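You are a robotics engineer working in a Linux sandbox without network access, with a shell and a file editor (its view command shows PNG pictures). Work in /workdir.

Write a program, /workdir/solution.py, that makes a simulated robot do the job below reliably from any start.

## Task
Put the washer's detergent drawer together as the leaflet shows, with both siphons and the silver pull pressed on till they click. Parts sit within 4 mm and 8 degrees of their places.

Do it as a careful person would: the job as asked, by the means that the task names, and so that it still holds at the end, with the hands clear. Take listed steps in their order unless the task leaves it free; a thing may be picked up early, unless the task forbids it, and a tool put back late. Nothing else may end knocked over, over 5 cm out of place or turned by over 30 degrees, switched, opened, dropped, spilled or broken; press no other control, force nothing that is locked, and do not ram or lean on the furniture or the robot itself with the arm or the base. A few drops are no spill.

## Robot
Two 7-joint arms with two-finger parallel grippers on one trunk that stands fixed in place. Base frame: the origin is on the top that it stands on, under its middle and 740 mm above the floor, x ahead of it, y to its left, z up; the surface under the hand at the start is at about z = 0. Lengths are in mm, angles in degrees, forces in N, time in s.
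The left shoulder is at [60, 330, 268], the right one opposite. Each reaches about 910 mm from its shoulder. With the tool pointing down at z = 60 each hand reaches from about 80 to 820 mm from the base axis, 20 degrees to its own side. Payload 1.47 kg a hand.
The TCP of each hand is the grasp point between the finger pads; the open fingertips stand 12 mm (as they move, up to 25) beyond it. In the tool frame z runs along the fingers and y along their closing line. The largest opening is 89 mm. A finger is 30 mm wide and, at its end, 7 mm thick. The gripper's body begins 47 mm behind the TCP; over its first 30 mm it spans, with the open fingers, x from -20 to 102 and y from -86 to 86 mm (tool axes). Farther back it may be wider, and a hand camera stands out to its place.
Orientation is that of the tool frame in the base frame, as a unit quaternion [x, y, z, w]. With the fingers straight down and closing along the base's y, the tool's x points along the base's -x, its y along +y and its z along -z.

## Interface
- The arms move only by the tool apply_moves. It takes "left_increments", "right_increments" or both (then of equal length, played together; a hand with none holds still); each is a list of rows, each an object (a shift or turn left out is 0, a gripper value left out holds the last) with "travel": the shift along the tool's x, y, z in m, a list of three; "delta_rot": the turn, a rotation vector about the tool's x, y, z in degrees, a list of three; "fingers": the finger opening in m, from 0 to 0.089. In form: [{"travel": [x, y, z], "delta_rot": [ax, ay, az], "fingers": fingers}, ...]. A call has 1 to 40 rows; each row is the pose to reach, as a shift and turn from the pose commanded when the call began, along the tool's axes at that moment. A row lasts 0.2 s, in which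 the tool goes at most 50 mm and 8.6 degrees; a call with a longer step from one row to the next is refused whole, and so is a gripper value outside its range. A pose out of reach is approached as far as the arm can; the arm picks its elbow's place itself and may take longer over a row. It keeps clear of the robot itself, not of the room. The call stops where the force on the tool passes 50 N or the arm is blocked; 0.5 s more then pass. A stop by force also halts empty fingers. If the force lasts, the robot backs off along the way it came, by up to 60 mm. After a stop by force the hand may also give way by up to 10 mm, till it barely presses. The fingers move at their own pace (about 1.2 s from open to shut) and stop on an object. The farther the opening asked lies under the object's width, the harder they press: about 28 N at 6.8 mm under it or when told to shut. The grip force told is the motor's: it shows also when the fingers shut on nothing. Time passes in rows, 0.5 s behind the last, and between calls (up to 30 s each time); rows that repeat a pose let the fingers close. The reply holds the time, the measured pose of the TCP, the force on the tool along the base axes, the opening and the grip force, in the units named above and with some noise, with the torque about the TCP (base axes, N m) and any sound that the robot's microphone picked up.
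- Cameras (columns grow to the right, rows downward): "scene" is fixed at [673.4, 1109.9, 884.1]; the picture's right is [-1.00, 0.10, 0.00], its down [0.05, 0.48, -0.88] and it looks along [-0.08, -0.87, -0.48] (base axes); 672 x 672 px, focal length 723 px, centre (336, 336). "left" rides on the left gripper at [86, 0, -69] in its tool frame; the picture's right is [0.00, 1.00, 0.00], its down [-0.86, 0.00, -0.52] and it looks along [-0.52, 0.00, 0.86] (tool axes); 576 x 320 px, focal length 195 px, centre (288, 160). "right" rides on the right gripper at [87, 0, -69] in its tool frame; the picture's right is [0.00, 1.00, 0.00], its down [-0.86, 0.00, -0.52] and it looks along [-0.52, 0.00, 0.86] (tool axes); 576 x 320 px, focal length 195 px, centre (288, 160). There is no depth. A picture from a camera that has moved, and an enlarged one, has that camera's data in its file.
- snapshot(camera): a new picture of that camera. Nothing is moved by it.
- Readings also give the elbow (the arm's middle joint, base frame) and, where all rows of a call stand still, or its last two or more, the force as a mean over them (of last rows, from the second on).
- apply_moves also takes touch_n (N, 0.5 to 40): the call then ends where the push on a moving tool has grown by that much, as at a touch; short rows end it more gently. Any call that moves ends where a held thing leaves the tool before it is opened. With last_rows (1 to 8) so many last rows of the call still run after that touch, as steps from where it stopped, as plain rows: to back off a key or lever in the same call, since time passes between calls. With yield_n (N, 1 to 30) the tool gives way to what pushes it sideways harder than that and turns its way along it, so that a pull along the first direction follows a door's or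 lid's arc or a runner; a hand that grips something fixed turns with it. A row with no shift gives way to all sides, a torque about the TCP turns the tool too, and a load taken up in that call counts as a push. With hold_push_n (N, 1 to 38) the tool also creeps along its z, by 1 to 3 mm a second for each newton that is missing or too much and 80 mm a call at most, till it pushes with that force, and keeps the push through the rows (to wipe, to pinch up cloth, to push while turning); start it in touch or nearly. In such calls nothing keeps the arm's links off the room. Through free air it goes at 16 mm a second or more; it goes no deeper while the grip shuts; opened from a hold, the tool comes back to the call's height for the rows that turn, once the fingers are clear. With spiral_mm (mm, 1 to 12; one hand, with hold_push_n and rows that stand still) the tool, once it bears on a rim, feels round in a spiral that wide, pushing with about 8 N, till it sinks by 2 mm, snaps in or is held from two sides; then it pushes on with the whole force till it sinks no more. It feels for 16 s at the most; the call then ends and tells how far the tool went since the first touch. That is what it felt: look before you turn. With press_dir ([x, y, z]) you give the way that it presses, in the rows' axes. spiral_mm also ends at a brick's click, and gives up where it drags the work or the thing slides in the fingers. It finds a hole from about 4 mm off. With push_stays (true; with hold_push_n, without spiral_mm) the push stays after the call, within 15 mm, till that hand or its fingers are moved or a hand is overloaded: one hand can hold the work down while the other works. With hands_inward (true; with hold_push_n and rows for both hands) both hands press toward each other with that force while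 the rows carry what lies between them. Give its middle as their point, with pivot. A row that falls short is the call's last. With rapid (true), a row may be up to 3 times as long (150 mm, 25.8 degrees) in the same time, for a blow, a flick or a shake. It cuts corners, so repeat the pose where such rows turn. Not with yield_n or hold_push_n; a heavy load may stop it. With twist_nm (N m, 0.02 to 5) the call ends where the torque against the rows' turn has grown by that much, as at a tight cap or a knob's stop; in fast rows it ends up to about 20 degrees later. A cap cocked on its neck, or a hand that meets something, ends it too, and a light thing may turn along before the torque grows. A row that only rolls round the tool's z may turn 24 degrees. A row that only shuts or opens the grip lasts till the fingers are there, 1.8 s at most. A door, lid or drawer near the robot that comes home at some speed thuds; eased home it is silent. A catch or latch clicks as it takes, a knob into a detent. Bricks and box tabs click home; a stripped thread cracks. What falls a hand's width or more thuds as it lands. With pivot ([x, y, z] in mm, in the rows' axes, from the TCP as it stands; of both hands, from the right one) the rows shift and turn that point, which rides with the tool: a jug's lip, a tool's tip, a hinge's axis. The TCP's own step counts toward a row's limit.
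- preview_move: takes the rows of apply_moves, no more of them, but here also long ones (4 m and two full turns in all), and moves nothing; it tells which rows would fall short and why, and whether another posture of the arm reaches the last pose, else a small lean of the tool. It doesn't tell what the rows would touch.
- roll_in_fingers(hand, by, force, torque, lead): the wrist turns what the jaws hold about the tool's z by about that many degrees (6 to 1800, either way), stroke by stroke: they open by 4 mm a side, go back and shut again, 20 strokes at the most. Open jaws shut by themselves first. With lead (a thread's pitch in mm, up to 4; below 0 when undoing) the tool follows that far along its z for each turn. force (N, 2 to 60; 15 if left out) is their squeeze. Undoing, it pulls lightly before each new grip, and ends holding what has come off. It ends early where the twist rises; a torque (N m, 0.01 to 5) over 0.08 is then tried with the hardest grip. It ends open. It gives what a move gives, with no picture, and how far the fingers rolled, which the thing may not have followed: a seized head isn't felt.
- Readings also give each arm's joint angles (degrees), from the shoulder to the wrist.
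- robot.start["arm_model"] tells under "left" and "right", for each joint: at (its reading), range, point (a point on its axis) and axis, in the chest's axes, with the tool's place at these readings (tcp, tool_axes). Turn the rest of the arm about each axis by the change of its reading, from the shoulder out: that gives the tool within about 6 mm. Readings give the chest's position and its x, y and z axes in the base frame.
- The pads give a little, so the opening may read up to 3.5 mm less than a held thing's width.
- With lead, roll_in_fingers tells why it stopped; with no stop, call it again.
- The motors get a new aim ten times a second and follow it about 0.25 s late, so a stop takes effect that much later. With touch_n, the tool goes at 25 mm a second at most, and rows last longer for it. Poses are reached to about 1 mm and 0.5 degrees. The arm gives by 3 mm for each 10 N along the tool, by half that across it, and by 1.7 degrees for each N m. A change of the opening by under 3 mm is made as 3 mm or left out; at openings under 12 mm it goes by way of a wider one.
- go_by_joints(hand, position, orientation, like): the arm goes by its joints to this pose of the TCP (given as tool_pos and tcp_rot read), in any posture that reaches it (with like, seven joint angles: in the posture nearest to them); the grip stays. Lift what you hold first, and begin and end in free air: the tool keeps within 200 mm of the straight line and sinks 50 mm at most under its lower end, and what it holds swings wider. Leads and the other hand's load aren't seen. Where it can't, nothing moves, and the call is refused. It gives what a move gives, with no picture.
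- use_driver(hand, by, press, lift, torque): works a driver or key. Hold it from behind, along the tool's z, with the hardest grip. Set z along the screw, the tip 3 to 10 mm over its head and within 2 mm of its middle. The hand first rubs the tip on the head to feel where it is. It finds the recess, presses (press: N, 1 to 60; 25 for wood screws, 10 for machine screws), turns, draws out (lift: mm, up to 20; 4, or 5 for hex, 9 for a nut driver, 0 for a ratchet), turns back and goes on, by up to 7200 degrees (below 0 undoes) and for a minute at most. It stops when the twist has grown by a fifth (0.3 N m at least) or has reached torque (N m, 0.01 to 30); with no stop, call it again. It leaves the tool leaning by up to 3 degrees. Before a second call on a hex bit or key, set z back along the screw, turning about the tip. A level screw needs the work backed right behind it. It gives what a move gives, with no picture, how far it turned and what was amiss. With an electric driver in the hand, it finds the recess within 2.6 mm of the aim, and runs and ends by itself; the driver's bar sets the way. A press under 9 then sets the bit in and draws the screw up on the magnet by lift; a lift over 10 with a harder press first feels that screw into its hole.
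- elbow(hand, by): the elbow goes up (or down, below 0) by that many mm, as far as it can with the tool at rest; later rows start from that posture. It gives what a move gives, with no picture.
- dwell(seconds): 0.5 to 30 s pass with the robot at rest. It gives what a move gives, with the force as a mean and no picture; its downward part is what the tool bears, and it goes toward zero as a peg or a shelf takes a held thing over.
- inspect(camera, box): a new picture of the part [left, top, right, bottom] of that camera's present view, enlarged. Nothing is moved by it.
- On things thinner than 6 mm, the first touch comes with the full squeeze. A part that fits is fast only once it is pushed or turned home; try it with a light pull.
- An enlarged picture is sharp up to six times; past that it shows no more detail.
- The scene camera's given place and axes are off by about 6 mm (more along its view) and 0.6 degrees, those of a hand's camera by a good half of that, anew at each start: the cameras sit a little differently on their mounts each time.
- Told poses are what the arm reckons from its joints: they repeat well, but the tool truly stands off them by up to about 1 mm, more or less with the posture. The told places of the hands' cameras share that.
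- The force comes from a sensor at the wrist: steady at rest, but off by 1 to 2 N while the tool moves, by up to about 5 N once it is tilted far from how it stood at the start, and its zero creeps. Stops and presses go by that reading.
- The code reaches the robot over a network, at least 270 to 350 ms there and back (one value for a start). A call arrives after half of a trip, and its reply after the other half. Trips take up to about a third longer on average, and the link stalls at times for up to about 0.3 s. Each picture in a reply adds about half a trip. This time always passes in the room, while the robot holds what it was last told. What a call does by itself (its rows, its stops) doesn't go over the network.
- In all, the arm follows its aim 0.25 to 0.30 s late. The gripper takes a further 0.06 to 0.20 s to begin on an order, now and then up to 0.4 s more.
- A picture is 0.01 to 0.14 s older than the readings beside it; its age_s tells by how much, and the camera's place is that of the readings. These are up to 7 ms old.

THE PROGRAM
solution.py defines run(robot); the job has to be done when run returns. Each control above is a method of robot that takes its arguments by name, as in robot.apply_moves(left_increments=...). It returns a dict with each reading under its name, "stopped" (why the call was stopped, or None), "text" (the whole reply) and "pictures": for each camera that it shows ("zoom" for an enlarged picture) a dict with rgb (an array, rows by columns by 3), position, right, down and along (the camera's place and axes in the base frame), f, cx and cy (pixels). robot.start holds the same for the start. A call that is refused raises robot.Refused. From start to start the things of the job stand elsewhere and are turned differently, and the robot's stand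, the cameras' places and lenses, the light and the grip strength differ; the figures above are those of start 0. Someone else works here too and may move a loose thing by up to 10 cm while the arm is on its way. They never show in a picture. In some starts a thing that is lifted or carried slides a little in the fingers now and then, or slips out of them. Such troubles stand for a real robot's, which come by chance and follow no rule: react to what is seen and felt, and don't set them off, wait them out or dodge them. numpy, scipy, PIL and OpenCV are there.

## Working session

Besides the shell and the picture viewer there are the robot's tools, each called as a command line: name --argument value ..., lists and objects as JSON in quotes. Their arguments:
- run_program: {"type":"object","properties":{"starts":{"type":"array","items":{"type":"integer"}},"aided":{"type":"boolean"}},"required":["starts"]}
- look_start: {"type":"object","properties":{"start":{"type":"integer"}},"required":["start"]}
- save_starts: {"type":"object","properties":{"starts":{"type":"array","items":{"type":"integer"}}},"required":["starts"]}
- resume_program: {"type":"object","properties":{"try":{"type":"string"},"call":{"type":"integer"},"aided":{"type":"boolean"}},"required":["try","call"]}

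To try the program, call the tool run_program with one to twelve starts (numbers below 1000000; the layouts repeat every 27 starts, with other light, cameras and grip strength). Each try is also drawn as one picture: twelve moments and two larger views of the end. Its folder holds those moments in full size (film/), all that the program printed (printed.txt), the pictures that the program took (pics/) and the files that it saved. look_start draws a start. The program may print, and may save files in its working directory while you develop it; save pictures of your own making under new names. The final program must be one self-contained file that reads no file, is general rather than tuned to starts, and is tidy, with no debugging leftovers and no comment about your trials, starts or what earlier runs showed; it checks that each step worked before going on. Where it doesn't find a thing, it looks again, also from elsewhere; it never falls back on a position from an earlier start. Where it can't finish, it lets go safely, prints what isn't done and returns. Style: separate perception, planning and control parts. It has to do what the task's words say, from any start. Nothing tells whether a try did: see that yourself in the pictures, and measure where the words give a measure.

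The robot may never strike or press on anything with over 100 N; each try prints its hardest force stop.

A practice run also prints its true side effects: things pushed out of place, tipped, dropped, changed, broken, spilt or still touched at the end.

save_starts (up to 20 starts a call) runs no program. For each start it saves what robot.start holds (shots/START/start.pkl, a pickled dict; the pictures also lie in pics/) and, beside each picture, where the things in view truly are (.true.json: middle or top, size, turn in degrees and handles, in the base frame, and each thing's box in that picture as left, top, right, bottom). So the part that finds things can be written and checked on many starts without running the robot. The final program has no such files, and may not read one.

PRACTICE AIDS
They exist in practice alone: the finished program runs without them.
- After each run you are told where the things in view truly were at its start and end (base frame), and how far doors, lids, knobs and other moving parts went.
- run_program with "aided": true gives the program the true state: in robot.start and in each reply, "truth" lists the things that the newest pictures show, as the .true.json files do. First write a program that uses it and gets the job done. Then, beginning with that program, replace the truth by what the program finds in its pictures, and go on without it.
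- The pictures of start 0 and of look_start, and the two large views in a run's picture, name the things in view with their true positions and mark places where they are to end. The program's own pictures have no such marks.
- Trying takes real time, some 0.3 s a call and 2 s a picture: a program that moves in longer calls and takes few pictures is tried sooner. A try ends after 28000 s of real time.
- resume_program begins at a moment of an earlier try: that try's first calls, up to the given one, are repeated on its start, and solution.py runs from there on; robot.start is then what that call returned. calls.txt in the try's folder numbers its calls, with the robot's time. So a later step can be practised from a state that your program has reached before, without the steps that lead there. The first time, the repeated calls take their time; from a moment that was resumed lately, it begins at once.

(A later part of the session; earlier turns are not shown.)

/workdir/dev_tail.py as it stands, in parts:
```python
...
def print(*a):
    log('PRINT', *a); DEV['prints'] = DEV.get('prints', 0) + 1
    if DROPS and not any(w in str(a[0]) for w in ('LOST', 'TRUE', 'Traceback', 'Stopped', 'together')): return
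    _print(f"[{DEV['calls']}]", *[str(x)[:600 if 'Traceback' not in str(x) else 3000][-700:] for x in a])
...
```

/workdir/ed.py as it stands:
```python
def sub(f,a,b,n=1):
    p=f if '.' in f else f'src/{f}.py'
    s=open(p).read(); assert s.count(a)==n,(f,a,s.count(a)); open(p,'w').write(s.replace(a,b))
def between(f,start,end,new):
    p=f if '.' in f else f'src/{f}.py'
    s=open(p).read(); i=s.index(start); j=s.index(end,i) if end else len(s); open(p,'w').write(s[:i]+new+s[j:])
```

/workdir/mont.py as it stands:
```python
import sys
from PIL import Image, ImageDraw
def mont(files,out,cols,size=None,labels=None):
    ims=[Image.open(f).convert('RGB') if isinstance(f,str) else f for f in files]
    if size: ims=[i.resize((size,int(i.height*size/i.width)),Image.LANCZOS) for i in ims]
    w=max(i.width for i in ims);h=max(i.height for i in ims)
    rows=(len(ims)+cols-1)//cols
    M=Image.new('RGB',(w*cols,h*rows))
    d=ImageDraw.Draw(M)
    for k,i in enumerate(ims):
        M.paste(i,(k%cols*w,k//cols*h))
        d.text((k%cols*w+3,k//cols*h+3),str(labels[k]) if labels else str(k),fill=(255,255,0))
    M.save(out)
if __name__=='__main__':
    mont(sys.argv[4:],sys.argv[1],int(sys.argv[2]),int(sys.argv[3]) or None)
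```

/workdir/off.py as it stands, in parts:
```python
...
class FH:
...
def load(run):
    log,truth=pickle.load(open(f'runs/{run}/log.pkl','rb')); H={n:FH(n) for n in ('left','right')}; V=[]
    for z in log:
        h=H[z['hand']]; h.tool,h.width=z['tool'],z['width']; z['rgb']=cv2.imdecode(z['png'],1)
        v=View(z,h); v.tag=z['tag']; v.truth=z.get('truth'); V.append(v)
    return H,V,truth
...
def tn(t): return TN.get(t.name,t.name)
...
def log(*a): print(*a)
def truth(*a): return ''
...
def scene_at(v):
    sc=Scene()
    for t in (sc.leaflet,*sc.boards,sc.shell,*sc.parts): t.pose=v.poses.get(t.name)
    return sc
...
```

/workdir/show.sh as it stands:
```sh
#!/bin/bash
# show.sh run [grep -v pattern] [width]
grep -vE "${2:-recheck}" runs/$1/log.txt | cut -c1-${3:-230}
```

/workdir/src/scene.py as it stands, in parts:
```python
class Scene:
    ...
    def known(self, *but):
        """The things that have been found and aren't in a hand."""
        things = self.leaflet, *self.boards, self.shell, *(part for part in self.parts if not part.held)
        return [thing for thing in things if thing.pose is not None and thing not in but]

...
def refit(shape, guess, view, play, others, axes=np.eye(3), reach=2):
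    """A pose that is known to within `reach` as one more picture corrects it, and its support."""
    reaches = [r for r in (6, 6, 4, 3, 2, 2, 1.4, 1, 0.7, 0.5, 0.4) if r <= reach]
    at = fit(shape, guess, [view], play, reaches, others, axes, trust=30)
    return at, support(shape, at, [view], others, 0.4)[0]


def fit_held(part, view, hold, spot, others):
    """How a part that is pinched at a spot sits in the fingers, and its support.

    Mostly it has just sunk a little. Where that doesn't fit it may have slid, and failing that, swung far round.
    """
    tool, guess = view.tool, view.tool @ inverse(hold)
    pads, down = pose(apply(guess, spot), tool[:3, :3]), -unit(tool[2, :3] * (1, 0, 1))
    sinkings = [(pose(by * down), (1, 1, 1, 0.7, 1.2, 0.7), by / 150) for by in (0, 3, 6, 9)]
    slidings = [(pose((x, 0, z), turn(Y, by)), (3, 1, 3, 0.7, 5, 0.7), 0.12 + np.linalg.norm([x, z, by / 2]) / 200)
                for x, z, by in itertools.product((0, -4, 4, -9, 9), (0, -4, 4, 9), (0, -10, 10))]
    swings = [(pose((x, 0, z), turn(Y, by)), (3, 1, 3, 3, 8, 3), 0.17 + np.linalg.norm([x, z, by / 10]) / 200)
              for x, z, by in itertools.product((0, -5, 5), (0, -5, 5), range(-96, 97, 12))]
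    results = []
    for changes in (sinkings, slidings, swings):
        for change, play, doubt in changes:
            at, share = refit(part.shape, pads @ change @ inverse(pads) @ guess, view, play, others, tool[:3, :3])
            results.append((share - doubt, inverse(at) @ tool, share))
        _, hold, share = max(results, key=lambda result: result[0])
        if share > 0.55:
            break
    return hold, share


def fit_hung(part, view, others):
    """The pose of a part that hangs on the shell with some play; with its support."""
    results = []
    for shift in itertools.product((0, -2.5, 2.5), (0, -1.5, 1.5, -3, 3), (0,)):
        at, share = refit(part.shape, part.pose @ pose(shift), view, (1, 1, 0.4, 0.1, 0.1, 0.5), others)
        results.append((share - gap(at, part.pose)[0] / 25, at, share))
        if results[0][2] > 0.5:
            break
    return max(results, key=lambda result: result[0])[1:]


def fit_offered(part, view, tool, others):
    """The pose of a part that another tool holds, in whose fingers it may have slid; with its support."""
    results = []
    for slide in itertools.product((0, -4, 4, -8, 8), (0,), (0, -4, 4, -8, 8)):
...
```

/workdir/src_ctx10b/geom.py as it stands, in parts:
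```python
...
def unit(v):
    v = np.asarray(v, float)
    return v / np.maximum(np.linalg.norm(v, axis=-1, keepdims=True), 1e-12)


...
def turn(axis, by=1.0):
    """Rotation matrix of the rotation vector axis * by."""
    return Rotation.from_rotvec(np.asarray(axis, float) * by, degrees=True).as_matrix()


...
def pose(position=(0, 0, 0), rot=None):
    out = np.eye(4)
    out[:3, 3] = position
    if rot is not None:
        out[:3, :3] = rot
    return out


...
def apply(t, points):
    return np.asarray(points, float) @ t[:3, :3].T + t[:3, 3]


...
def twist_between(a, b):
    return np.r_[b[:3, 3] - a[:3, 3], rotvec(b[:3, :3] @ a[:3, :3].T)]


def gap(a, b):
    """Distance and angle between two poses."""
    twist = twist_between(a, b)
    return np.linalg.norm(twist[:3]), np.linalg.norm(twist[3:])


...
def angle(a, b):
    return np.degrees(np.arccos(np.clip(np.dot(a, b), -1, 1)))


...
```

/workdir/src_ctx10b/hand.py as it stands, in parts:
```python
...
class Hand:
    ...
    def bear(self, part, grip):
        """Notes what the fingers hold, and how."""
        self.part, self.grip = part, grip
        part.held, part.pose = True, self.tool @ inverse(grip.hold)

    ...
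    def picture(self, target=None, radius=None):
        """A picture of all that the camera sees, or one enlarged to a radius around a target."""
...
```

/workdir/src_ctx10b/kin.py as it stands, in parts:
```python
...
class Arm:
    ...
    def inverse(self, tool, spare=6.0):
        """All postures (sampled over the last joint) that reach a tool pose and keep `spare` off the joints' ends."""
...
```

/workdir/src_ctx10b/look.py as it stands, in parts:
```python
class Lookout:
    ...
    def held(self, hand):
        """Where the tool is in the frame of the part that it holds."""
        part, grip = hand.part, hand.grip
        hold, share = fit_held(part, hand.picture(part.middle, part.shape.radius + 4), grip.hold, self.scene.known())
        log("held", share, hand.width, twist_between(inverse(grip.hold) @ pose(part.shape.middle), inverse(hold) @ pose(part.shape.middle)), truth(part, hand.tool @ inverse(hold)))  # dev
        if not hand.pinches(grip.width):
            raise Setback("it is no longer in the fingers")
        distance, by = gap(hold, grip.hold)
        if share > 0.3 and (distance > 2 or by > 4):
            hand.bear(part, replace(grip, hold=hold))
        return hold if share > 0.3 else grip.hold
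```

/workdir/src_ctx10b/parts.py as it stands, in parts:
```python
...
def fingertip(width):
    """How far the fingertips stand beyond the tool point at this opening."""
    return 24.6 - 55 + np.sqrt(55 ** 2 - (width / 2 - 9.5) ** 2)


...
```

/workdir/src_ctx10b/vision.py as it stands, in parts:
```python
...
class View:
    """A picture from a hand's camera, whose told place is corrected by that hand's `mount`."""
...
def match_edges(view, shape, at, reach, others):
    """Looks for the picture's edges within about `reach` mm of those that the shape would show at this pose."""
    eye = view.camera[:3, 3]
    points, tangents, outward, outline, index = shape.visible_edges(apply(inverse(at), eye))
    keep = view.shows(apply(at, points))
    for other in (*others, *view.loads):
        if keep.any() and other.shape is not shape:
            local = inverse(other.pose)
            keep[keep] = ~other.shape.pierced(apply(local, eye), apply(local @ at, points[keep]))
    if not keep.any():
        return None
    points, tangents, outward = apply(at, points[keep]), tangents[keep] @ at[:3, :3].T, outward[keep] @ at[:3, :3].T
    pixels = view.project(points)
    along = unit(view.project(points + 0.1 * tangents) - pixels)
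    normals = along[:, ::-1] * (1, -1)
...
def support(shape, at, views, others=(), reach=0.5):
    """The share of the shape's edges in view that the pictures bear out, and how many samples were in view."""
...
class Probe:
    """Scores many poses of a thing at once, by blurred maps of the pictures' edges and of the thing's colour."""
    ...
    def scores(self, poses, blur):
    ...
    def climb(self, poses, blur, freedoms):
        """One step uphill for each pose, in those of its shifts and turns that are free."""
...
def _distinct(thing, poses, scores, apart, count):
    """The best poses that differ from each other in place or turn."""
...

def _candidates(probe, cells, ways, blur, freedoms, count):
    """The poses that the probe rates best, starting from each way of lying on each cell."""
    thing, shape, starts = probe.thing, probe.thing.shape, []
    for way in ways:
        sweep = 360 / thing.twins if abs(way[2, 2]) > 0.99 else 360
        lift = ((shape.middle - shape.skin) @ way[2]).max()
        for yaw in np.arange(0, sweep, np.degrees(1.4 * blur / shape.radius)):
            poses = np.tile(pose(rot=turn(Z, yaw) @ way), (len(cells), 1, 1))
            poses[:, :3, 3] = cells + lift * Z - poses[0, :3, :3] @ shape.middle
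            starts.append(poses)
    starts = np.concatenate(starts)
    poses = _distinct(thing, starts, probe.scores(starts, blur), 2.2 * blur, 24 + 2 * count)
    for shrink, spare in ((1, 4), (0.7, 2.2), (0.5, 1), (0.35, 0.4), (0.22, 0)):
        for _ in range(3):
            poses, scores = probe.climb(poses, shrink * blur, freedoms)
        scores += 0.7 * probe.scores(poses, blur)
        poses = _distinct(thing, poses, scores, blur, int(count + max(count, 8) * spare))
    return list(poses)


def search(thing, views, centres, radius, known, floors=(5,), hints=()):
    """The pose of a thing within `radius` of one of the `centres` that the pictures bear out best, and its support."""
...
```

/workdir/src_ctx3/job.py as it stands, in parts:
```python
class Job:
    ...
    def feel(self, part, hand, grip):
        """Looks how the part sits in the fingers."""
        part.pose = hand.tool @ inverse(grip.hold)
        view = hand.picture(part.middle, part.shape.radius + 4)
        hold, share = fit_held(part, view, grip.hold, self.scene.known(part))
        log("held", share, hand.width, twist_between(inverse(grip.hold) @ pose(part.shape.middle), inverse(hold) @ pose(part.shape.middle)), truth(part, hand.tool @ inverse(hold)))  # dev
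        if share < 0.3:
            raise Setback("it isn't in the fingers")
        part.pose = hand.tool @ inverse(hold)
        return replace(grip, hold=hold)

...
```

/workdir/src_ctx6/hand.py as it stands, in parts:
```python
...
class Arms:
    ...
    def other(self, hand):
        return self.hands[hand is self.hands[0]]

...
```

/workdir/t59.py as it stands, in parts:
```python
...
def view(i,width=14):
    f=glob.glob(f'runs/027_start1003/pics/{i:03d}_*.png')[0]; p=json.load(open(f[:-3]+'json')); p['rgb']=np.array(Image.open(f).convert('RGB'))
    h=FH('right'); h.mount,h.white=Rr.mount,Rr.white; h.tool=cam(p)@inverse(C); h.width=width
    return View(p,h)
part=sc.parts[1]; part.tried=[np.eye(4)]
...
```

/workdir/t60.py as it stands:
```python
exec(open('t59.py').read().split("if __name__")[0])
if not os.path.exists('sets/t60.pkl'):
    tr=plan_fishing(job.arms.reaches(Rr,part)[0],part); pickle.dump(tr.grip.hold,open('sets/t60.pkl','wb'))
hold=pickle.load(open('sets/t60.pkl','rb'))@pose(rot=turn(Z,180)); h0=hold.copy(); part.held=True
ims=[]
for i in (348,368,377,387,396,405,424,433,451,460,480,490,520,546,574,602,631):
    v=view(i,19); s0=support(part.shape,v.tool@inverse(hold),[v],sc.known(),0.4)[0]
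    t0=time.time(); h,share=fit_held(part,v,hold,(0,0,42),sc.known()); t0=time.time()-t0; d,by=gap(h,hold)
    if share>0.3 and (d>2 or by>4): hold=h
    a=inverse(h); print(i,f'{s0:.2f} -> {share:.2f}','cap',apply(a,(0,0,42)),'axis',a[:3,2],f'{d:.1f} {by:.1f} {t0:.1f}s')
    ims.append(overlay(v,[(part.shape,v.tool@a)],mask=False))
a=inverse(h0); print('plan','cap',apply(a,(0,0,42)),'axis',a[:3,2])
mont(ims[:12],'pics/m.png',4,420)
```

View /workdir/pics/m.png

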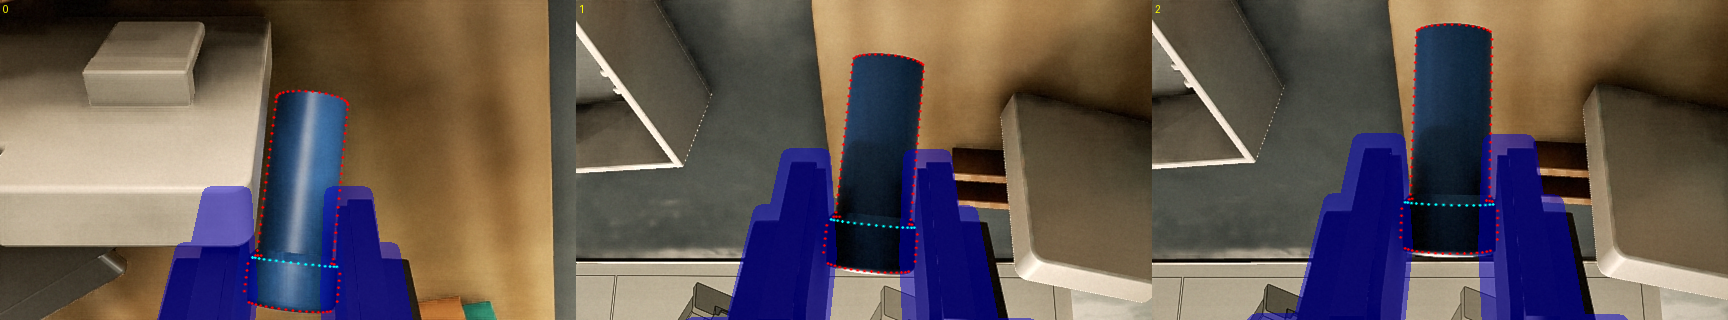

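```bash
cd /workdir && export OMP_NUM_THREADS=1 OPENBLAS_NUM_THREADS=1 && python - <<'EOF'
exec(open('ed.py').read())
between('scene','def fit_held(','def fit_hung(','''def fit_held(part, view, hold, spot, others):
    """How a part that was pinched at a spot sits in the fingers, and its support.

    Mostly it has just sunk a little. Where that doesn't fit it may have slid, and failing that, swung far round.
    """
    tool, guess = view.tool, view.tool @ inverse(hold)
    pads, down = pose(apply(guess, spot), tool[:3, :3]), -unit(tool[2, :3] * (1, 0, 1))

    def moved(x, z, by):
        return pads @ pose((x, 0, z), turn(Y, by)) @ inverse(pads) @ guess

    def sunk():
        return [(moved(*by * down[::2], 0), by / 150) for by in (0, 3, 6, 9)]

    def slid():
        return [(moved(x, z, by), 0.12 + np.linalg.norm([x, z, by / 2]) / 200)
                for x, z, by in itertools.product((0, -4, 4, -9, 9), (0, -4, 4, 9), (0, -10, 10))]

    def swung():
        grid = itertools.product(range(-24, 25, 3), range(-12, 16, 3), range(-98, 99, 7))
        poses = np.array([moved(*change) for change in grid])
        return [(at, 0.2) for at in _distinct(part, poses, Probe(part, [view], others).scores(poses, 3), 3, 20)]

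    results = []
    for guesses, play, least in ((sunk, (1, 1, 1, 0.7, 1.2, 0.7), 0), (slid, (3, 1, 3, 0.7, 5, 0.7), 0.5),
                                 (swung, (3, 1, 3, 3, 8, 4), 0.55)):
        for start, doubt in guesses():
            at, share = refit(part.shape, start, view, play, others, tool[:3, :3], 4 if guesses is swung else 2)
            if share >= least:
                results.append((share - doubt, inverse(at) @ tool, share))
        _, hold, share = max(results, key=lambda result: result[0])
        if share > 0.55:
            break
    return hold, share


''')
sub('vision','''        for other in (*others, *view.loads):
            if other.name == "leaflet"''','''        for other in (t for t in (*others, *view.loads) if t.shape is not self.thing.shape):
            if other.name == "leaflet"''')
sub('look','''        hold, share = fit_held(part, hand.picture(part.middle, part.shape.radius + 4), grip.hold, self.scene.known())
''','''        view = hand.picture(part.middle, part.shape.radius + 4)
        hold, share = fit_held(part, view, grip.hold, grip.pinch.spot, self.scene.known())
''')
sub('look','''        distance, by = gap(hold, grip.hold)
        if share > 0.3 and (distance > 2 or by > 4):
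            hand.bear(part, replace(grip, hold=hold))
        return hold if share > 0.3 else grip.hold
''','''        if share < 0.45:
            return grip.hold
        distance, by = gap(hold, grip.hold)
        if distance > 2 or by > 4:
            hand.bear(part, replace(grip, hold=hold))
        return hold
''')
sub('t60.py','if share>0.3 and','if share>0.45 and')
EOF
python t60.py
```

```text
0.8100204150809419 [482.38 -75.04  18.01] [ 0.78 -0.63  0.04]
348 0.24 -> 0.26 cap [11.36  0.73 17.6 ] axis [-1. -0. -0.] 0.8 0.2 1.5s
368 0.29 -> 0.32 cap [11.19  1.18 17.71] axis [-1.  0. -0.] 1.2 0.1 1.4s
377 0.27 -> 0.35 cap [10.72  1.25 17.1 ] axis [-1. -0. -0.] 1.4 0.2 1.4s
387 0.24 -> 0.39 cap [10.93  1.85 20.75] axis [-1.  0.  0.] 3.7 0.2 1.4s
396 0.23 -> 0.85 cap [-6.59  1.18 21.17] axis [-0.7  -0.08 -0.71] 2.2 45.5 1.4s
405 0.83 -> 0.85 cap [-6.81  1.22 21.55] axis [-0.7  -0.08 -0.71] 0.5 0.2 0.1s
424 0.82 -> 0.84 cap [-6.6   1.14 21.1 ] axis [-0.7  -0.08 -0.71] 0.1 0.2 0.1s
433 0.25 -> 0.79 cap [-6.57  0.34 23.22] axis [-0.71 -0.08 -0.7 ] 2.1 0.7 0.1s
451 0.71 -> 0.81 cap [-6.38  0.5  22.75] axis [-0.71 -0.07 -0.7 ] 0.6 0.7 0.1s
460 0.39 -> 0.69 cap [-5.8  -0.19 23.8 ] axis [-0.71 -0.07 -0.7 ] 1.0 0.4 0.1s
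480 0.24 -> 0.66 cap [-4.02 -0.13 25.64] axis [-0.73 -0.07 -0.68] 2.9 2.0 0.9s
490 0.65 -> 0.72 cap [-4.32 -0.18 26.31] axis [-0.73 -0.06 -0.68] 0.7 0.6 0.1s
520 0.61 -> 0.71 cap [-4.32 -0.23 26.3 ] axis [-0.73 -0.06 -0.68] 0.7 0.6 0.1s
546 0.63 -> 0.72 cap [-4.25 -0.4  26.13] axis [-0.73 -0.06 -0.68] 0.6 0.5 0.1s
574 0.61 -> 0.68 cap [-4.15 -0.4  25.95] axis [-0.73 -0.06 -0.68] 0.4 0.6 0.1s
602 0.30 -> 0.65 cap [-2.9  -0.65 28.85] axis [-0.73 -0.06 -0.68] 3.4 0.2 0.1s
631 0.65 -> 0.67 cap [-2.81 -0.59 28.83] axis [-0.73 -0.06 -0.68] 0.1 0.3 0.1s
plan cap [11.    0.   17.59] axis [-1. -0.  0.]
```

View /workdir/pics/m.png

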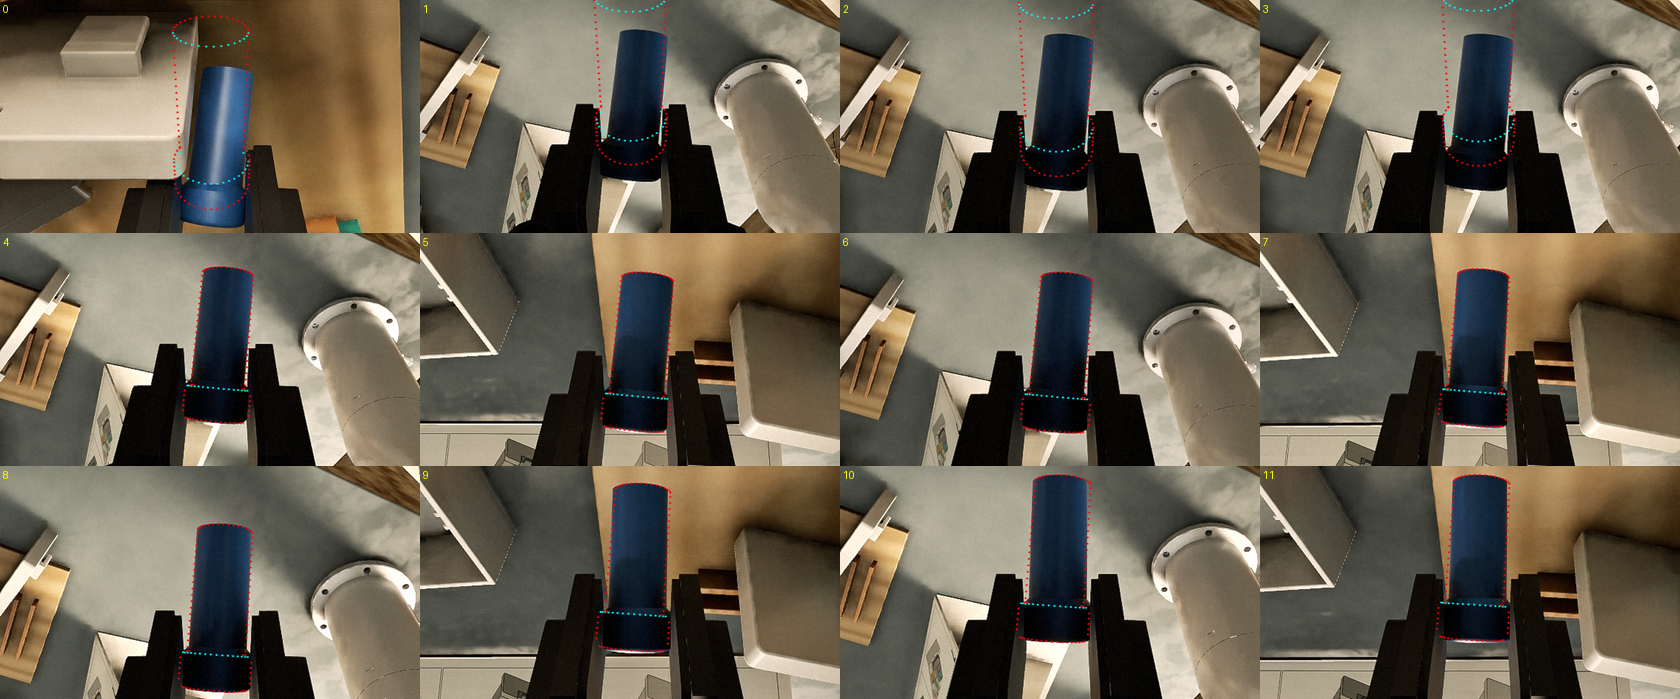

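```bash
cd /workdir && export OMP_NUM_THREADS=1 OPENBLAS_NUM_THREADS=1 && python - <<'EOF'
exec(open('ed.py').read())
sub('vision','''    starts = np.concatenate(starts)
    poses = _distinct(thing, starts, probe.scores(starts, blur), 2.2 * blur, 24 + 2 * count)
    for shrink, spare in ((1, 4), (0.7, 2.2), (0.5, 1), (0.35, 0.4), (0.22, 0)):
        for _ in range(3):
            poses, scores = probe.climb(poses, shrink * blur, freedoms)
        scores += 0.7 * probe.scores(poses, blur)
        poses = _distinct(thing, poses, scores, blur, int(count + max(count, 8) * spare))
    return list(poses)
''','''    return _peaks(probe, np.concatenate(starts), blur, freedoms, count)
''')
sub('vision','''def _candidates(probe, cells,''','''def _peaks(probe, starts, blur, freedoms, count):
    """The poses that the probe rates best after climbing from the most promising starts."""
    poses = _distinct(probe.thing, starts, probe.scores(starts, blur), 2.2 * blur, 24 + 2 * count)
    for shrink, spare in ((1, 4), (0.7, 2.2), (0.5, 1), (0.35, 0.4), (0.22, 0)):
        for _ in range(3):
            poses, scores = probe.climb(poses, shrink * blur, freedoms)
        scores += 0.7 * probe.scores(poses, blur)
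        poses = _distinct(probe.thing, poses, scores, blur, int(count + max(count, 8) * spare))
    return list(poses)


def _candidates(probe, cells,''')
sub('scene','''        poses = np.array([moved(*change) for change in grid])
        return [(at, 0.2) for at in _distinct(part, poses, Probe(part, [view], others).scores(poses, 3), 3, 20)]
''','''        starts = np.array([moved(*change) for change in grid])
        return [(at, 0.2) for at in _peaks(Probe(part, [view], others), starts, 3, range(6), 10)]
''')
sub('scene','''tool[:3, :3], 4 if guesses is swung else 2)''','''tool[:3, :3])''')
s=open('t60.py').read().replace("if share>0.45 and (d>2 or by>4): hold=h","pass").replace('sets/t60.pkl','sets/t60.pkl'); open('t60b.py','w').write(s)
EOF
python t60b.py
```

```text
0.8100204150809419 [482.38 -75.04  18.01] [ 0.78 -0.63  0.04]
348 0.24 -> 0.79 cap [-6.45  0.8  21.16] axis [-0.71 -0.11 -0.69] 2.7 45.2 1.2s
368 0.29 -> 0.84 cap [-6.87  1.12 21.45] axis [-0.71 -0.1  -0.7 ] 2.9 45.3 1.2s
377 0.27 -> 0.85 cap [-7.03  1.1  21.77] axis [-0.72 -0.09 -0.69] 3.4 44.7 1.2s
387 0.24 -> 0.85 cap [-6.35  1.3  20.84] axis [-0.7  -0.08 -0.71] 2.1 46.4 1.2s
396 0.23 -> 0.86 cap [-6.41  1.25 20.93] axis [-0.7  -0.08 -0.71] 2.1 46.1 1.2s
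405 0.32 -> 0.57 cap [15.25  1.38 20.55] axis [-0.97  0.01  0.24] 6.3 14.1 0.9s
424 0.26 -> 0.84 cap [-6.32  1.24 20.7 ] axis [-0.7  -0.08 -0.71] 1.8 46.3 1.2s
433 0.40 -> 0.86 cap [-6.9   0.98 23.56] axis [-0.72 -0.05 -0.69] 4.5 44.2 1.2s
451 0.25 -> 0.85 cap [-6.46  1.32 22.81] axis [-0.72 -0.04 -0.69] 3.5 44.3 1.3s
460 0.43 -> 0.55 cap [12.38  0.21 23.64] axis [-1.    0.01  0.  ] 6.2 0.3 0.1s
480 0.38 -> 0.83 cap [-4.76  1.35 26.4 ] axis [-0.75 -0.   -0.67] 6.2 42.2 1.2s
490 0.50 -> 0.57 cap [11.67 -0.11 20.53] axis [-1.  0. -0.] 3.0 0.2 0.1s
520 0.41 -> 0.85 cap [-4.98  1.15 26.99] axis [-0.74 -0.01 -0.68] 6.8 42.9 1.3s
546 0.40 -> 0.86 cap [-5.75  1.16 28.12] axis [-0.76 -0.01 -0.65] 8.1 40.8 1.2s
574 0.41 -> 0.57 cap [11.3   0.02 26.46] axis [-1.    0.01 -0.  ] 8.9 0.3 0.1s
602 0.32 -> 0.59 cap [11.53  0.   26.74] axis [-1.    0.01  0.  ] 9.2 0.4 0.1s
631 0.30 -> 0.80 cap [-1.2  1.2 25.9] axis [-0.71 -0.   -0.7 ] 6.7 44.7 1.3s
plan cap [11.    0.   17.59] axis [-1. -0.  0.]
```

```bash
cd /workdir && export OMP_NUM_THREADS=1 OPENBLAS_NUM_THREADS=1 && python - <<'EOF'
exec(open('ed.py').read())
sub('scene','''        if share > 0.55:
            break
    return hold, share''','''        if share > 0.63:
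            break
    return hold, share''')
EOF
cat > t63.py <<'EOF'
exec(open('off.py').read())
import re
def mk(z):
    h=FH(z['hand']); h.tool,h.width,h.mount,h.white=z['tool'],z['width'],z['mount'],z['white']; z['rgb']=cv2.imdecode(z['png'],1); v=View(z,h); v.poses=z['poses']; v.truth=z['truth']; return v
n=0
for r in sorted(glob.glob('runs/02[2-9]_start*'))[int(sys.argv[1])::2]:
    if not os.path.exists(r+'/log.pkl'): continue
    txt=open(r+'/log.txt').read(); name=None; cases=[]
    for l in txt.splitlines():
        m=re.search(r'CHECKPOINT (.*?) real',l)
        if m: name=m[1]
        m=re.search(r'v(\d+) \d+s\] held ([\d.]+) ([\d.]+) \[(.*?)\] \|T d=\[(.*?)\]',l)
        if m and float(m[2])<0.65: cases.append((int(m[1]),name,float(m[2]),np.array(m[4].split(),float),np.array(m[5].split(),float)))
    if not cases: continue
    L,T=pickle.load(open(r+'/log.pkl','rb'))
    for i,name,share,tw,e in cases:
        v=mk(L[i]); sc=scene_at(v); p=next(p for p in sc.parts if p.name==name); p.held=True
        hold=inverse(p.pose)@v.tool; h,sh=fit_held(p,v,hold,apply(hold,(0,0,fingertip(v.hand.width)-5)),sc.known())
        t=twist_between(inverse(hold)@pose(p.shape.middle),inverse(h)@pose(p.shape.middle)); n+=1
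        if np.abs(t-tw).max()>1.5: print(r[5:],i,name,share,'->',round(sh,2),'old',tw,'new',t,'err old',e,'new',(apply(v.tool@inverse(h),p.shape.middle)-v.truth[tn(p)]['centre']),flush=True)
print(n,'cases')
EOF
(python t63.py 0 > o1.txt 2>&1 & python t63.py 1 > o2.txt 2>&1; wait; cat o1.txt o2.txt); python t60b.py
```

```text
Traceback (most recent call last):
  File "/workdir/t63.py", line 18, in <module>
    hold=inverse(p.pose)@v.tool; h,sh=fit_held(p,v,hold,apply(hold,(0,0,fingertip(v.hand.width)-5)),sc.known())
         ~~~~~~~^^^^^^^^
  File "src/geom.py", line 47, in inverse
    return pose(-t[:3, :3].T @ t[:3, 3], t[:3, :3].T)
                 ~^^^^^^^^
TypeError: 'NoneType' object is not subscriptable
Traceback (most recent call last):
  File "/workdir/t63.py", line 18, in <module>
    hold=inverse(p.pose)@v.tool; h,sh=fit_held(p,v,hold,apply(hold,(0,0,fingertip(v.hand.width)-5)),sc.known())
         ~~~~~~~^^^^^^^^
  File "src/geom.py", line 47, in inverse
    return pose(-t[:3, :3].T @ t[:3, 3], t[:3, :3].T)
                 ~^^^^^^^^
TypeError: 'NoneType' object is not subscriptable
0.8100204150809419 [482.38 -75.04  18.01] [ 0.78 -0.63  0.04]
348 0.24 -> 0.79 cap [-6.45  0.8  21.16] axis [-0.71 -0.11 -0.69] 2.7 45.2 1.2s
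368 0.29 -> 0.84 cap [-6.87  1.12 21.45] axis [-0.71 -0.1  -0.7 ] 2.9 45.3 1.2s
377 0.27 -> 0.85 cap [-7.03  1.1  21.77] axis [-0.72 -0.09 -0.69] 3.4 44.7 1.2s
387 0.24 -> 0.85 cap [-6.35  1.3  20.84] axis [-0.7  -0.08 -0.71] 2.1 46.4 1.2s
396 0.23 -> 0.86 cap [-6.41  1.25 20.93] axis [-0.7  -0.08 -0.71] 2.1 46.1 1.2s
405 0.32 -> 0.85 cap [-7.59  1.05 22.64] axis [-0.73 -0.09 -0.68] 4.5 43.8 1.2s
424 0.26 -> 0.84 cap [-6.32  1.24 20.7 ] axis [-0.7  -0.08 -0.71] 1.8 46.3 1.3s
433 0.40 -> 0.86 cap [-6.9   0.98 23.56] axis [-0.72 -0.05 -0.69] 4.5 44.2 1.3s
451 0.25 -> 0.85 cap [-6.46  1.32 22.81] axis [-0.72 -0.04 -0.69] 3.5 44.3 1.3s
460 0.43 -> 0.86 cap [-6.76  1.12 24.97] axis [-0.74 -0.01 -0.67] 5.5 42.7 1.2s
480 0.38 -> 0.83 cap [-4.76  1.35 26.4 ] axis [-0.75 -0.   -0.67] 6.2 42.2 1.2s
490 0.50 -> 0.84 cap [-4.38  1.07 26.14] axis [-0.72 -0.01 -0.7 ] 6.0 44.4 1.2s
520 0.41 -> 0.85 cap [-4.98  1.15 26.99] axis [-0.74 -0.01 -0.68] 6.8 42.9 1.3s
546 0.40 -> 0.86 cap [-5.75  1.16 28.12] axis [-0.76 -0.01 -0.65] 8.1 40.8 1.3s
574 0.41 -> 0.84 cap [-4.48  1.15 26.19] axis [-0.73 -0.   -0.68] 5.9 43.0 1.2s
602 0.32 -> 0.83 cap [-2.1   0.99 27.13] axis [-0.73 -0.01 -0.68] 7.2 43.2 1.2s
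631 0.30 -> 0.80 cap [-1.2  1.2 25.9] axis [-0.71 -0.   -0.7 ] 6.7 44.7 1.3s
plan cap [11.    0.   17.59] axis [-1. -0.  0.]
```

```bash
cd /workdir && export OMP_NUM_THREADS=1 OPENBLAS_NUM_THREADS=1 && sed -i 's/p.held=True$/p.held=True\n        if p.pose is None: continue/' t63.py && (python t63.py 0 > o1.txt 2>&1 & python t63.py 1 > o2.txt 2>&1; wait; cat o1.txt o2.txt)
```

```text
024_start28 135 front panel 0.58 -> 0.75 old [ 0.29 -0.06 -0.33  0.27  0.11  0.43] new [ 0.56  0.54 -5.16  0.17 -1.99  0.23] err old [0.4 0.6 1.1] new [0.94 0.85 5.94]
026_start27 67 blue siphon 0.57 -> 0.78 old [-0.94 -0.49 -0.89  0.3   0.16  0.02] new [ -2.52  -0.85   0.3    3.38   0.88 -16.15] err old [0.  0.1 1.5] new [-1.59 -0.16  0.36]
026_start27 69 blue siphon 0.52 -> 0.77 old [-0.76 -0.95 -0.74  0.27  0.08  0.02] new [-6.6  -1.31  4.31  3.42  5.13 -5.06] err old [ 0.3 -0.1  1.1] new [-5.18 -2.03 -3.92]
026_start36 73 blue siphon 0.58 -> 0.77 old [ 2.14 -0.58  2.22  0.   -0.   -0.04] new [-1.16 -0.43 -1.19  0.    0.07 -0.16] err old [-0.4  2.2 -4.7] new [0.09 2.14 0.06]
026_start36 359 silver pull 0.61 -> 0.75 old [ 0.53 -0.46  6.28 -0.18 -0.79  0.1 ] new [-0.06 -0.56  3.14 -0.14 -4.72  0.32] err old [ 0.9 -0.7 -2.2] new [ 0.7  -0.12  0.9 ]
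026_start36 360 silver pull 0.56 -> 0.72 old [ 0.31  1.06 -0.29  0.03  0.83  0.09] new [-0.6   1.37 -1.87 -0.17 -4.32  0.16] err old [-0.4  0.5 -0.9] new [0.41 0.71 0.78]
026_start36 362 silver pull 0.61 -> 0.74 old [-0.47  0.13  0.26 -0.04 -0.64  0.23] new [-1.69  0.21 -1.24 -0.22 -4.97  0.23] err old [ 0.5  0.5 -2.1] new [ 1.32  1.09 -0.47]
32 cases
024_start47 52 pink siphon 0.59 -> 0.73 old [-5.57 -0.26  2.03  0.04  0.42  0.11] new [-5.09  0.12  7.06 -0.02 11.14 -0.03] err old [ 0.1  1.4 -4.5] new [-1.09  6.07 -6.  ]
024_start47 168 slotted cover 0.62 -> 0.8 old [-2.36 -0.53  8.78  0.03 -0.6  -0.2 ] new [-0.85 -0.59  6.8  -0.15 -6.37  0.  ] err old [ 0.9  0.  -1.4] new [1.81 0.1  0.87]
025_start40 172 front panel 0.62 -> 0.77 old [ 0.19 -0.53 -0.2   0.2   1.1   0.2 ] new [ 1.13 -0.57 -4.81  0.27 -1.55  0.25] err old [ 0.2 -0.2  0.1] new [0.16 0.8  4.73]
025_start98 150 gel cup 0.57 -> 0.7 old [ 0.58  0.2   0.16  0.15 -0.58 -0.24] new [ 2.37  0.   -1.19  0.06  0.38  0.14] err old [-1.6  0.1 -0.1] new [-1.29 -1.72  1.3 ]
026_start29 253 teal flap 0.63 -> 0.85 old [ 0.06  0.14  0.5  -0.14  0.66  0.05] new [ 1.07  0.26  0.36 -0.42  4.38  0.48] err old [-0.1 -2.4 -0.1] new [ 0.55 -1.88  0.47]
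026_start46 71 blue siphon 0.56 -> 0.76 old [-1.37 -0.27 -0.35 -0.14  0.63  0.01] new [-6.    0.14  3.87  0.2   2.69 -0.02] err old [ 1.8 -0.  -0.2] new [-2.76 -0.72 -4.46]
028_start1003 200 front panel 0.58 -> 0.78 old [ 0.04 -0.15 -0.14  0.24  0.08  0.22] new [ 0.25  0.26 -4.38 -0.1  -1.23  0.21] err old [-0.1  0.7  0.4] new [0.16 1.49 4.61]
27 cases
```

```bash
cd /workdir && ./show.sh 028_start1003 "recheck|settled|in view|SOUND" 200 | awk -F'[][ ]' '$2>=195 && $2<=345'
```

```text
[199 v63 421s] confirm release catch 0.80 [ 0.55 -0.51 -0.05 0.13 -0.11 0.17] |T d=[ 0.6 -0.4 -0.7] tilt 0/0 dyaw -0.3
[200 v63 424s] down [ 0.52 -0.15 0.1 0. -0.05 0.18]
[201 v63 426s] shut 15.90 [0.3 0. 0.8]
[203 v64 428s] held 0.87 15.90 [-1.47 0.68 1.63 0.87 0.77 -0.25] |T d=[ 0.8 -1.7 -2.6] tilt 1/1 dyaw -0.2
[206 v64 434s] STOPPED go_by_joints stopped (left hand): the held thing left the tool; the commanded pose is now the measured one
[206 v64 434s] PRINT The release catch: the swing was stopped (left hand): the held thing left the tool; the commanded pose is now the measured one.
[215 v67 445s] find release catch 38 0.70 [2.47 2.47 2.47 2.47] |T d=[0. 0.8 0.2] tilt 85/86 dyaw 4.9
[217 v69 445s] plan right to seat cost 17.8 grip 0.9 w16 pick tilt 17 camup False open 26 c4.1 | place tilt 68 open 32 drop 12 c5.8
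[223 v70 494s] confirm release catch 0.19 [ 0.49 0.17 0.14 -0. 0.05 0.04] |T d=[-16.5 -25. 0.3] tilt 85/86 dyaw 6.1
[223 v70 494s] PRINT The release catch: it is no longer there.
[235 v73 516s] find release catch 38 0.79 [2.66 2.66 2.65 2.63] |T d=[-0.3 0.6 -0.2] tilt 85/86 dyaw -10.8
[237 v75 516s] plan left to seat cost 18.2 grip 1.5 w16 pick tilt 33 camup True open 22 c6.2 | place tilt 53 open 32 drop 8 c5.4
[241 v76 556s] confirm release catch 0.73 [-0.41 -0.02 -0.08 0.03 -0. 0.19] |T d=[-0.8 0.5 -0.2] tilt 85/86 dyaw -10.9
[242 v76 560s] down [-0.25 0.24 -0.83 0.25 -0.27 0.02]
[243 v76 562s] shut 15.90 [ 0.1 -0.1 0.3]
[245 v77 564s] held 0.82 15.90 [ 1.01 0.39 0.81 0.03 -0.25 0. ] |T d=[-0.3 -0.2 -0.7] tilt 85/86 dyaw -8.3
[249 v78 571s] held 0.86 15.90 [ 0.88 0.61 0.46 0.09 -0.37 -0.02] |T d=[-0.2 0.8 0.5] tilt 0/1 dyaw -0.7
[250 v79 571s] follow shell 0.53 [ 0.31 -2.14 -0.09 -0.01 0. 0.07] |T d=[-0.1 -0.9 -0.1] tilt 0/0 dyaw 0.4
[253 v80 577s] held 0.85 15.90 [ 0.56 0.19 0.34 0.02 -0.27 0. ] |T d=[-0.8 -0. 0.7] tilt 0/2 dyaw -0.2
[254 v81 577s] follow shell 0.35 [-0.47 0.52 -0.23 -0.01 -0.02 0.14] |T d=[-0.6 -0.4 -0.3] tilt 0/0 dyaw 0.6
[254 v81 577s] PRINT The release catch: the shell has moved.
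[268 v84 598s] find shell 130 0.53 [1.97 1.97 1.18 1.14] |T d=[0.7 0.6 0. ] tilt 0/0 dyaw 0.4
[271 v87 598s] held 0.72 15.90 [ 0.96 -0.42 3.47 -0.2 -0.15 0.18] |T d=[-2.1 1.3 -2. ] tilt 52/53 dyaw -0.2
[274 v88 605s] held 0.80 15.90 [ 1.02 0.59 -0.1 0.04 0.12 -0. ] |T d=[-0.2 2.2 0.5] tilt 0/1 dyaw -0.4
[275 v89 605s] follow shell 0.50 [-0.79 -1.25 -0.05 -0.02 0.01 0.08] |T d=[-0.1 -0.7 -0. ] tilt 0/0 dyaw 0.5
[278 v90 611s] held 0.82 15.90 [ 0.37 0.34 -0.16 0.01 -0.19 0.02] |T d=[-0.7 2.5 0.9] tilt 1/1 dyaw -0.3
[279 v91 611s] follow shell 0.34 [-0.39 0.09 -0.22 -0.01 -0. -0.04] |T d=[-0.5 -0.6 -0.3] tilt 0/0 dyaw 0.5
[279 v91 611s] PRINT The release catch: the shell has moved.
[293 v94 631s] find shell 130 0.55 [2.02 2.02 1.18 1.17] |T d=[0.5 0.5 0. ] tilt 0/0 dyaw 0.3
[296 v97 631s] held 0.78 15.90 [ 1.08 -0.07 0.06 -0.04 0.18 0.03] |T d=[-0.8 0.9 -1.7] tilt 52/53 dyaw 0.3
[299 v98 638s] held 0.85 15.90 [ 2.03 0.11 2.1 0.17 -0.19 -0.22] |T d=[-0.5 2.4 -0.1] tilt 0/1 dyaw 0.5
[300 v99 638s] follow shell 0.52 [-0.29 -1.45 -0.13 -0.01 0.01 0.12] |T d=[ 0.3 -1. -0.1] tilt 0/0 dyaw 0.5
[303 v100 644s] held 0.81 15.90 [-0.34 0.43 -0.71 0.13 0.24 -0.11] |T d=[-0.8 2.7 -0.3] tilt 0/1 dyaw 0.5
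[304 v101 644s] follow shell 0.36 [-0.98 0.41 -0.12 -0.02 0. -0.1 ] |T d=[-0.7 -0.6 -0.2] tilt 0/0 dyaw 0.3
[310 v101 658s] in 28.06 [0.4 0.7 0.7] [ -0.04 -0.19 -28.06 0.16 0.06 0.06]
[310 v101 658s] PRINT The release catch: it doesn't find its way in.
[324 v104 677s] find shell 130 0.57 [2.07 2.07 1.21 1.19] |T d=[0.5 0.5 0. ] tilt 0/0 dyaw 0.5
[327 v107 677s] held 0.79 15.90 [-0.44 0.46 -0.41 -0.13 0.17 0.19] |T d=[-1.5 0.1 -3. ] tilt 52/53 dyaw 0.2
[331 v108 686s] held 0.79 15.90 [-0.64 0.59 -0.22 0.16 0.13 -0.1 ] |T d=[-0.8 0.5 -2.4] tilt 86/87 dyaw -1.0
[334 v108 697s] set down [-0.55 -0.6 2.93 -0.24 0.07 -0.04] [0.6 0.3 1.3]
```

```bash
cd /workdir && export OMP_NUM_THREADS=1 OPENBLAS_NUM_THREADS=1 && python - <<'EOF'
exec(open('ed.py').read())
between('scene','def fit_held(','def fit_hung(','''def fit_held(part, view, hold, spot, others):
    """How a part that was pinched at a spot sits in the fingers, and its support.

    Mostly it has just sunk a little. Where that doesn't fit it may have slid, and failing that, swung far round.
    """
    tool, guess, results = view.tool, view.tool @ inverse(hold), []
    pads, down = pose(apply(guess, spot), tool[:3, :3]), -unit(tool[2, :3] * (1, 0, 1))

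    def moved(x, z, by):
        return pads @ pose((x, 0, z), turn(Y, by)) @ inverse(pads) @ guess

    def consider(start, play, doubt):
        at, share = refit(part.shape, start, view, play, others, tool[:3, :3])
        results.append((share - doubt, inverse(at) @ tool, share))

    def best():
        return max(results, key=lambda result: result[0])[1:]

    for by in (0, 3, 6, 9):
        consider(moved(by * down[0], by * down[2], 0), (1, 1, 1, 0.7, 1.2, 0.7), by / 150)
    if best()[1] < 0.55:
        for x, z, by in itertools.product((0, -4, 4, -9, 9), (0, -4, 4, 9), (0, -10, 10)):
            consider(moved(x, z, by), (3, 1, 3, 0.7, 5, 0.7), 0.12 + np.linalg.norm([x, z, by / 2]) / 200)
    if best()[1] < 0.63:
        grid = itertools.product(range(-24, 25, 3), range(-12, 16, 3), range(-98, 99, 7))
        for start in _peaks(Probe(part, [view], others), np.array([moved(*change) for change in grid]), 3, range(6), 10):
            middles = apply(start, part.shape.middle), apply(guess, part.shape.middle)
            if angle(start[:3, 2], guess[:3, 2]) > 15 or np.linalg.norm(np.subtract(*middles)) > 12:
                consider(start, (3, 1, 3, 3, 8, 4), 0.22)
    return best()


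''')
EOF
(python t63.py 0 > o1.txt 2>&1 & python t63.py 1 > o2.txt 2>&1; wait; cat o1.txt o2.txt); python t60b.py | cut -c1-80
```

```text
32 cases
27 cases
0.8100204150809419 [482.38 -75.04  18.01] [ 0.78 -0.63  0.04]
348 0.24 -> 0.79 cap [-6.45  0.8  21.16] axis [-0.71 -0.11 -0.69] 2.7 45.2 1.3s
368 0.29 -> 0.84 cap [-6.87  1.12 21.45] axis [-0.71 -0.1  -0.7 ] 2.9 45.3 1.2s
377 0.27 -> 0.85 cap [-7.03  1.1  21.77] axis [-0.72 -0.09 -0.69] 3.4 44.7 1.2s
387 0.24 -> 0.85 cap [-6.35  1.3  20.84] axis [-0.7  -0.08 -0.71] 2.1 46.4 1.3s
396 0.23 -> 0.86 cap [-6.41  1.25 20.93] axis [-0.7  -0.08 -0.71] 2.1 46.1 1.2s
405 0.32 -> 0.85 cap [-7.59  1.05 22.64] axis [-0.73 -0.09 -0.68] 4.5 43.8 1.2s
424 0.26 -> 0.84 cap [-6.32  1.24 20.7 ] axis [-0.7  -0.08 -0.71] 1.8 46.3 1.3s
433 0.40 -> 0.86 cap [-6.9   0.98 23.56] axis [-0.72 -0.05 -0.69] 4.5 44.2 1.3s
451 0.25 -> 0.85 cap [-6.46  1.32 22.81] axis [-0.72 -0.04 -0.69] 3.5 44.3 1.3s
460 0.43 -> 0.86 cap [-6.76  1.12 24.97] axis [-0.74 -0.01 -0.67] 5.5 42.7 0.4s
480 0.38 -> 0.83 cap [-4.76  1.35 26.4 ] axis [-0.75 -0.   -0.67] 6.2 42.2 1.2s
490 0.50 -> 0.84 cap [-4.38  1.07 26.14] axis [-0.72 -0.01 -0.7 ] 6.0 44.4 0.4s
520 0.41 -> 0.85 cap [-4.98  1.15 26.99] axis [-0.74 -0.01 -0.68] 6.8 42.9 1.3s
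546 0.40 -> 0.86 cap [-5.75  1.16 28.12] axis [-0.76 -0.01 -0.65] 8.1 40.8 1.3s
574 0.41 -> 0.84 cap [-4.48  1.15 26.19] axis [-0.73 -0.   -0.68] 5.9 43.0 0.4s
602 0.32 -> 0.83 cap [-2.1   0.99 27.13] axis [-0.73 -0.01 -0.68] 7.2 43.2 0.4s
631 0.30 -> 0.80 cap [-1.2  1.2 25.9] axis [-0.71 -0.   -0.7 ] 6.7 44.7 1.3s
plan cap [11.    0.   17.59] axis [-1. -0.  0.]
```

```bash
cd /workdir && cat > t64.py <<'EOF'
import glob,re,numpy as np
rows=[]
for r in sorted(glob.glob('runs/01[89]_start*')+glob.glob('runs/02[1-9]_start*')):
    try: txt=open(r+'/log.txt').read()
    except: continue
    name=None
    for l in txt.splitlines():
        m=re.search(r'CHECKPOINT (.*?) real',l)
        if m: name=m[1]
        m=re.search(r'v(\d+) \d+s\] follow shell ([\d.]+) \[(.*?)\] \|T d=\[(.*?)\] tilt (\d+)/(\d+) dyaw (\S+)',l)
        if m: rows.append((r[5:],int(m[1]),name,float(m[2]),np.linalg.norm(np.array(m[3].split(),float)[:3]),np.linalg.norm(np.array(m[4].split(),float)),float(m[7])))
print(len(rows))
for r in sorted(rows,key=lambda r:r[3]):
    if r[3]<0.42 or r[5]>3.5: print(*r[:4],f'moved {r[4]:.1f} err {r[5]:.1f}',r[6])
EOF
python t64.py
```

```text
1586
021_start36 61 blue siphon 0.0 moved 0.0 err 1.3 0.2
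025_start128 216 silver pull 0.34 moved 2.5 err 4.1 2.1
028_start1003 91 release catch 0.34 moved 0.5 err 0.8 0.5
028_start1003 81 release catch 0.35 moved 0.7 err 0.8 0.6
028_start1003 101 release catch 0.36 moved 1.1 err 0.9 0.3
026_start27 210 dark sieve 0.37 moved 1.0 err 1.0 -0.2
026_start27 212 dark sieve 0.37 moved 0.5 err 0.9 -0.2
024_start74 37 pink siphon 0.41 moved 1.2 err 0.8 -0.1
025_start118 46 blue siphon 0.41 moved 0.7 err 1.9 0.5
021_start14 200 silver pull 0.54 moved 2.4 err 4.1 0.3
021_start14 213 silver pull 0.56 moved 2.9 err 3.6 0.0
021_start14 84 blue siphon 0.6 moved 0.3 err 6.0 -0.2
021_start14 99 release catch 0.6 moved 0.5 err 3.7 -0.0
021_start14 111 orange flap 0.62 moved 0.1 err 3.6 0.0
021_start14 68 pink siphon 0.64 moved 4.3 err 5.4 -0.4
021_start14 70 pink siphon 0.64 moved 0.2 err 5.3 -0.2
021_start14 112 orange flap 0.65 moved 0.5 err 3.6 0.1
021_start14 109 orange flap 0.66 moved 0.4 err 3.6 -0.0
021_start14 82 blue siphon 0.67 moved 4.9 err 6.3 -0.2
021_start11 42 pink siphon 0.68 moved 0.3 err 3.6 0.3
021_start12 55 blue siphon 0.68 moved 3.7 err 3.8 -0.2
021_start14 179 front panel 0.72 moved 3.4 err 4.6 0.1
021_start14 181 front panel 0.72 moved 0.3 err 4.8 0.2
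021_start14 198 silver pull 0.74 moved 0.2 err 5.2 0.7
021_start14 185 front panel 0.75 moved 0.5 err 5.2 0.5
021_start14 186 front panel 0.75 moved 0.7 err 5.0 0.7
021_start14 183 front panel 0.76 moved 0.7 err 5.0 0.4
021_start14 124 teal flap 0.77 moved 0.8 err 3.9 0.7
021_start14 125 teal flap 0.77 moved 0.3 err 3.8 0.8
021_start14 196 silver pull 0.77 moved 0.8 err 5.4 0.7
019_start7 266 dark sieve 0.79 moved 0.2 err 3.6 0.3
021_start14 122 teal flap 0.79 moved 0.9 err 3.7 0.6
019_start7 264 dark sieve 0.84 moved 2.0 err 3.7 0.3
019_start7 267 dark sieve 0.84 moved 0.2 err 3.8 0.3
```

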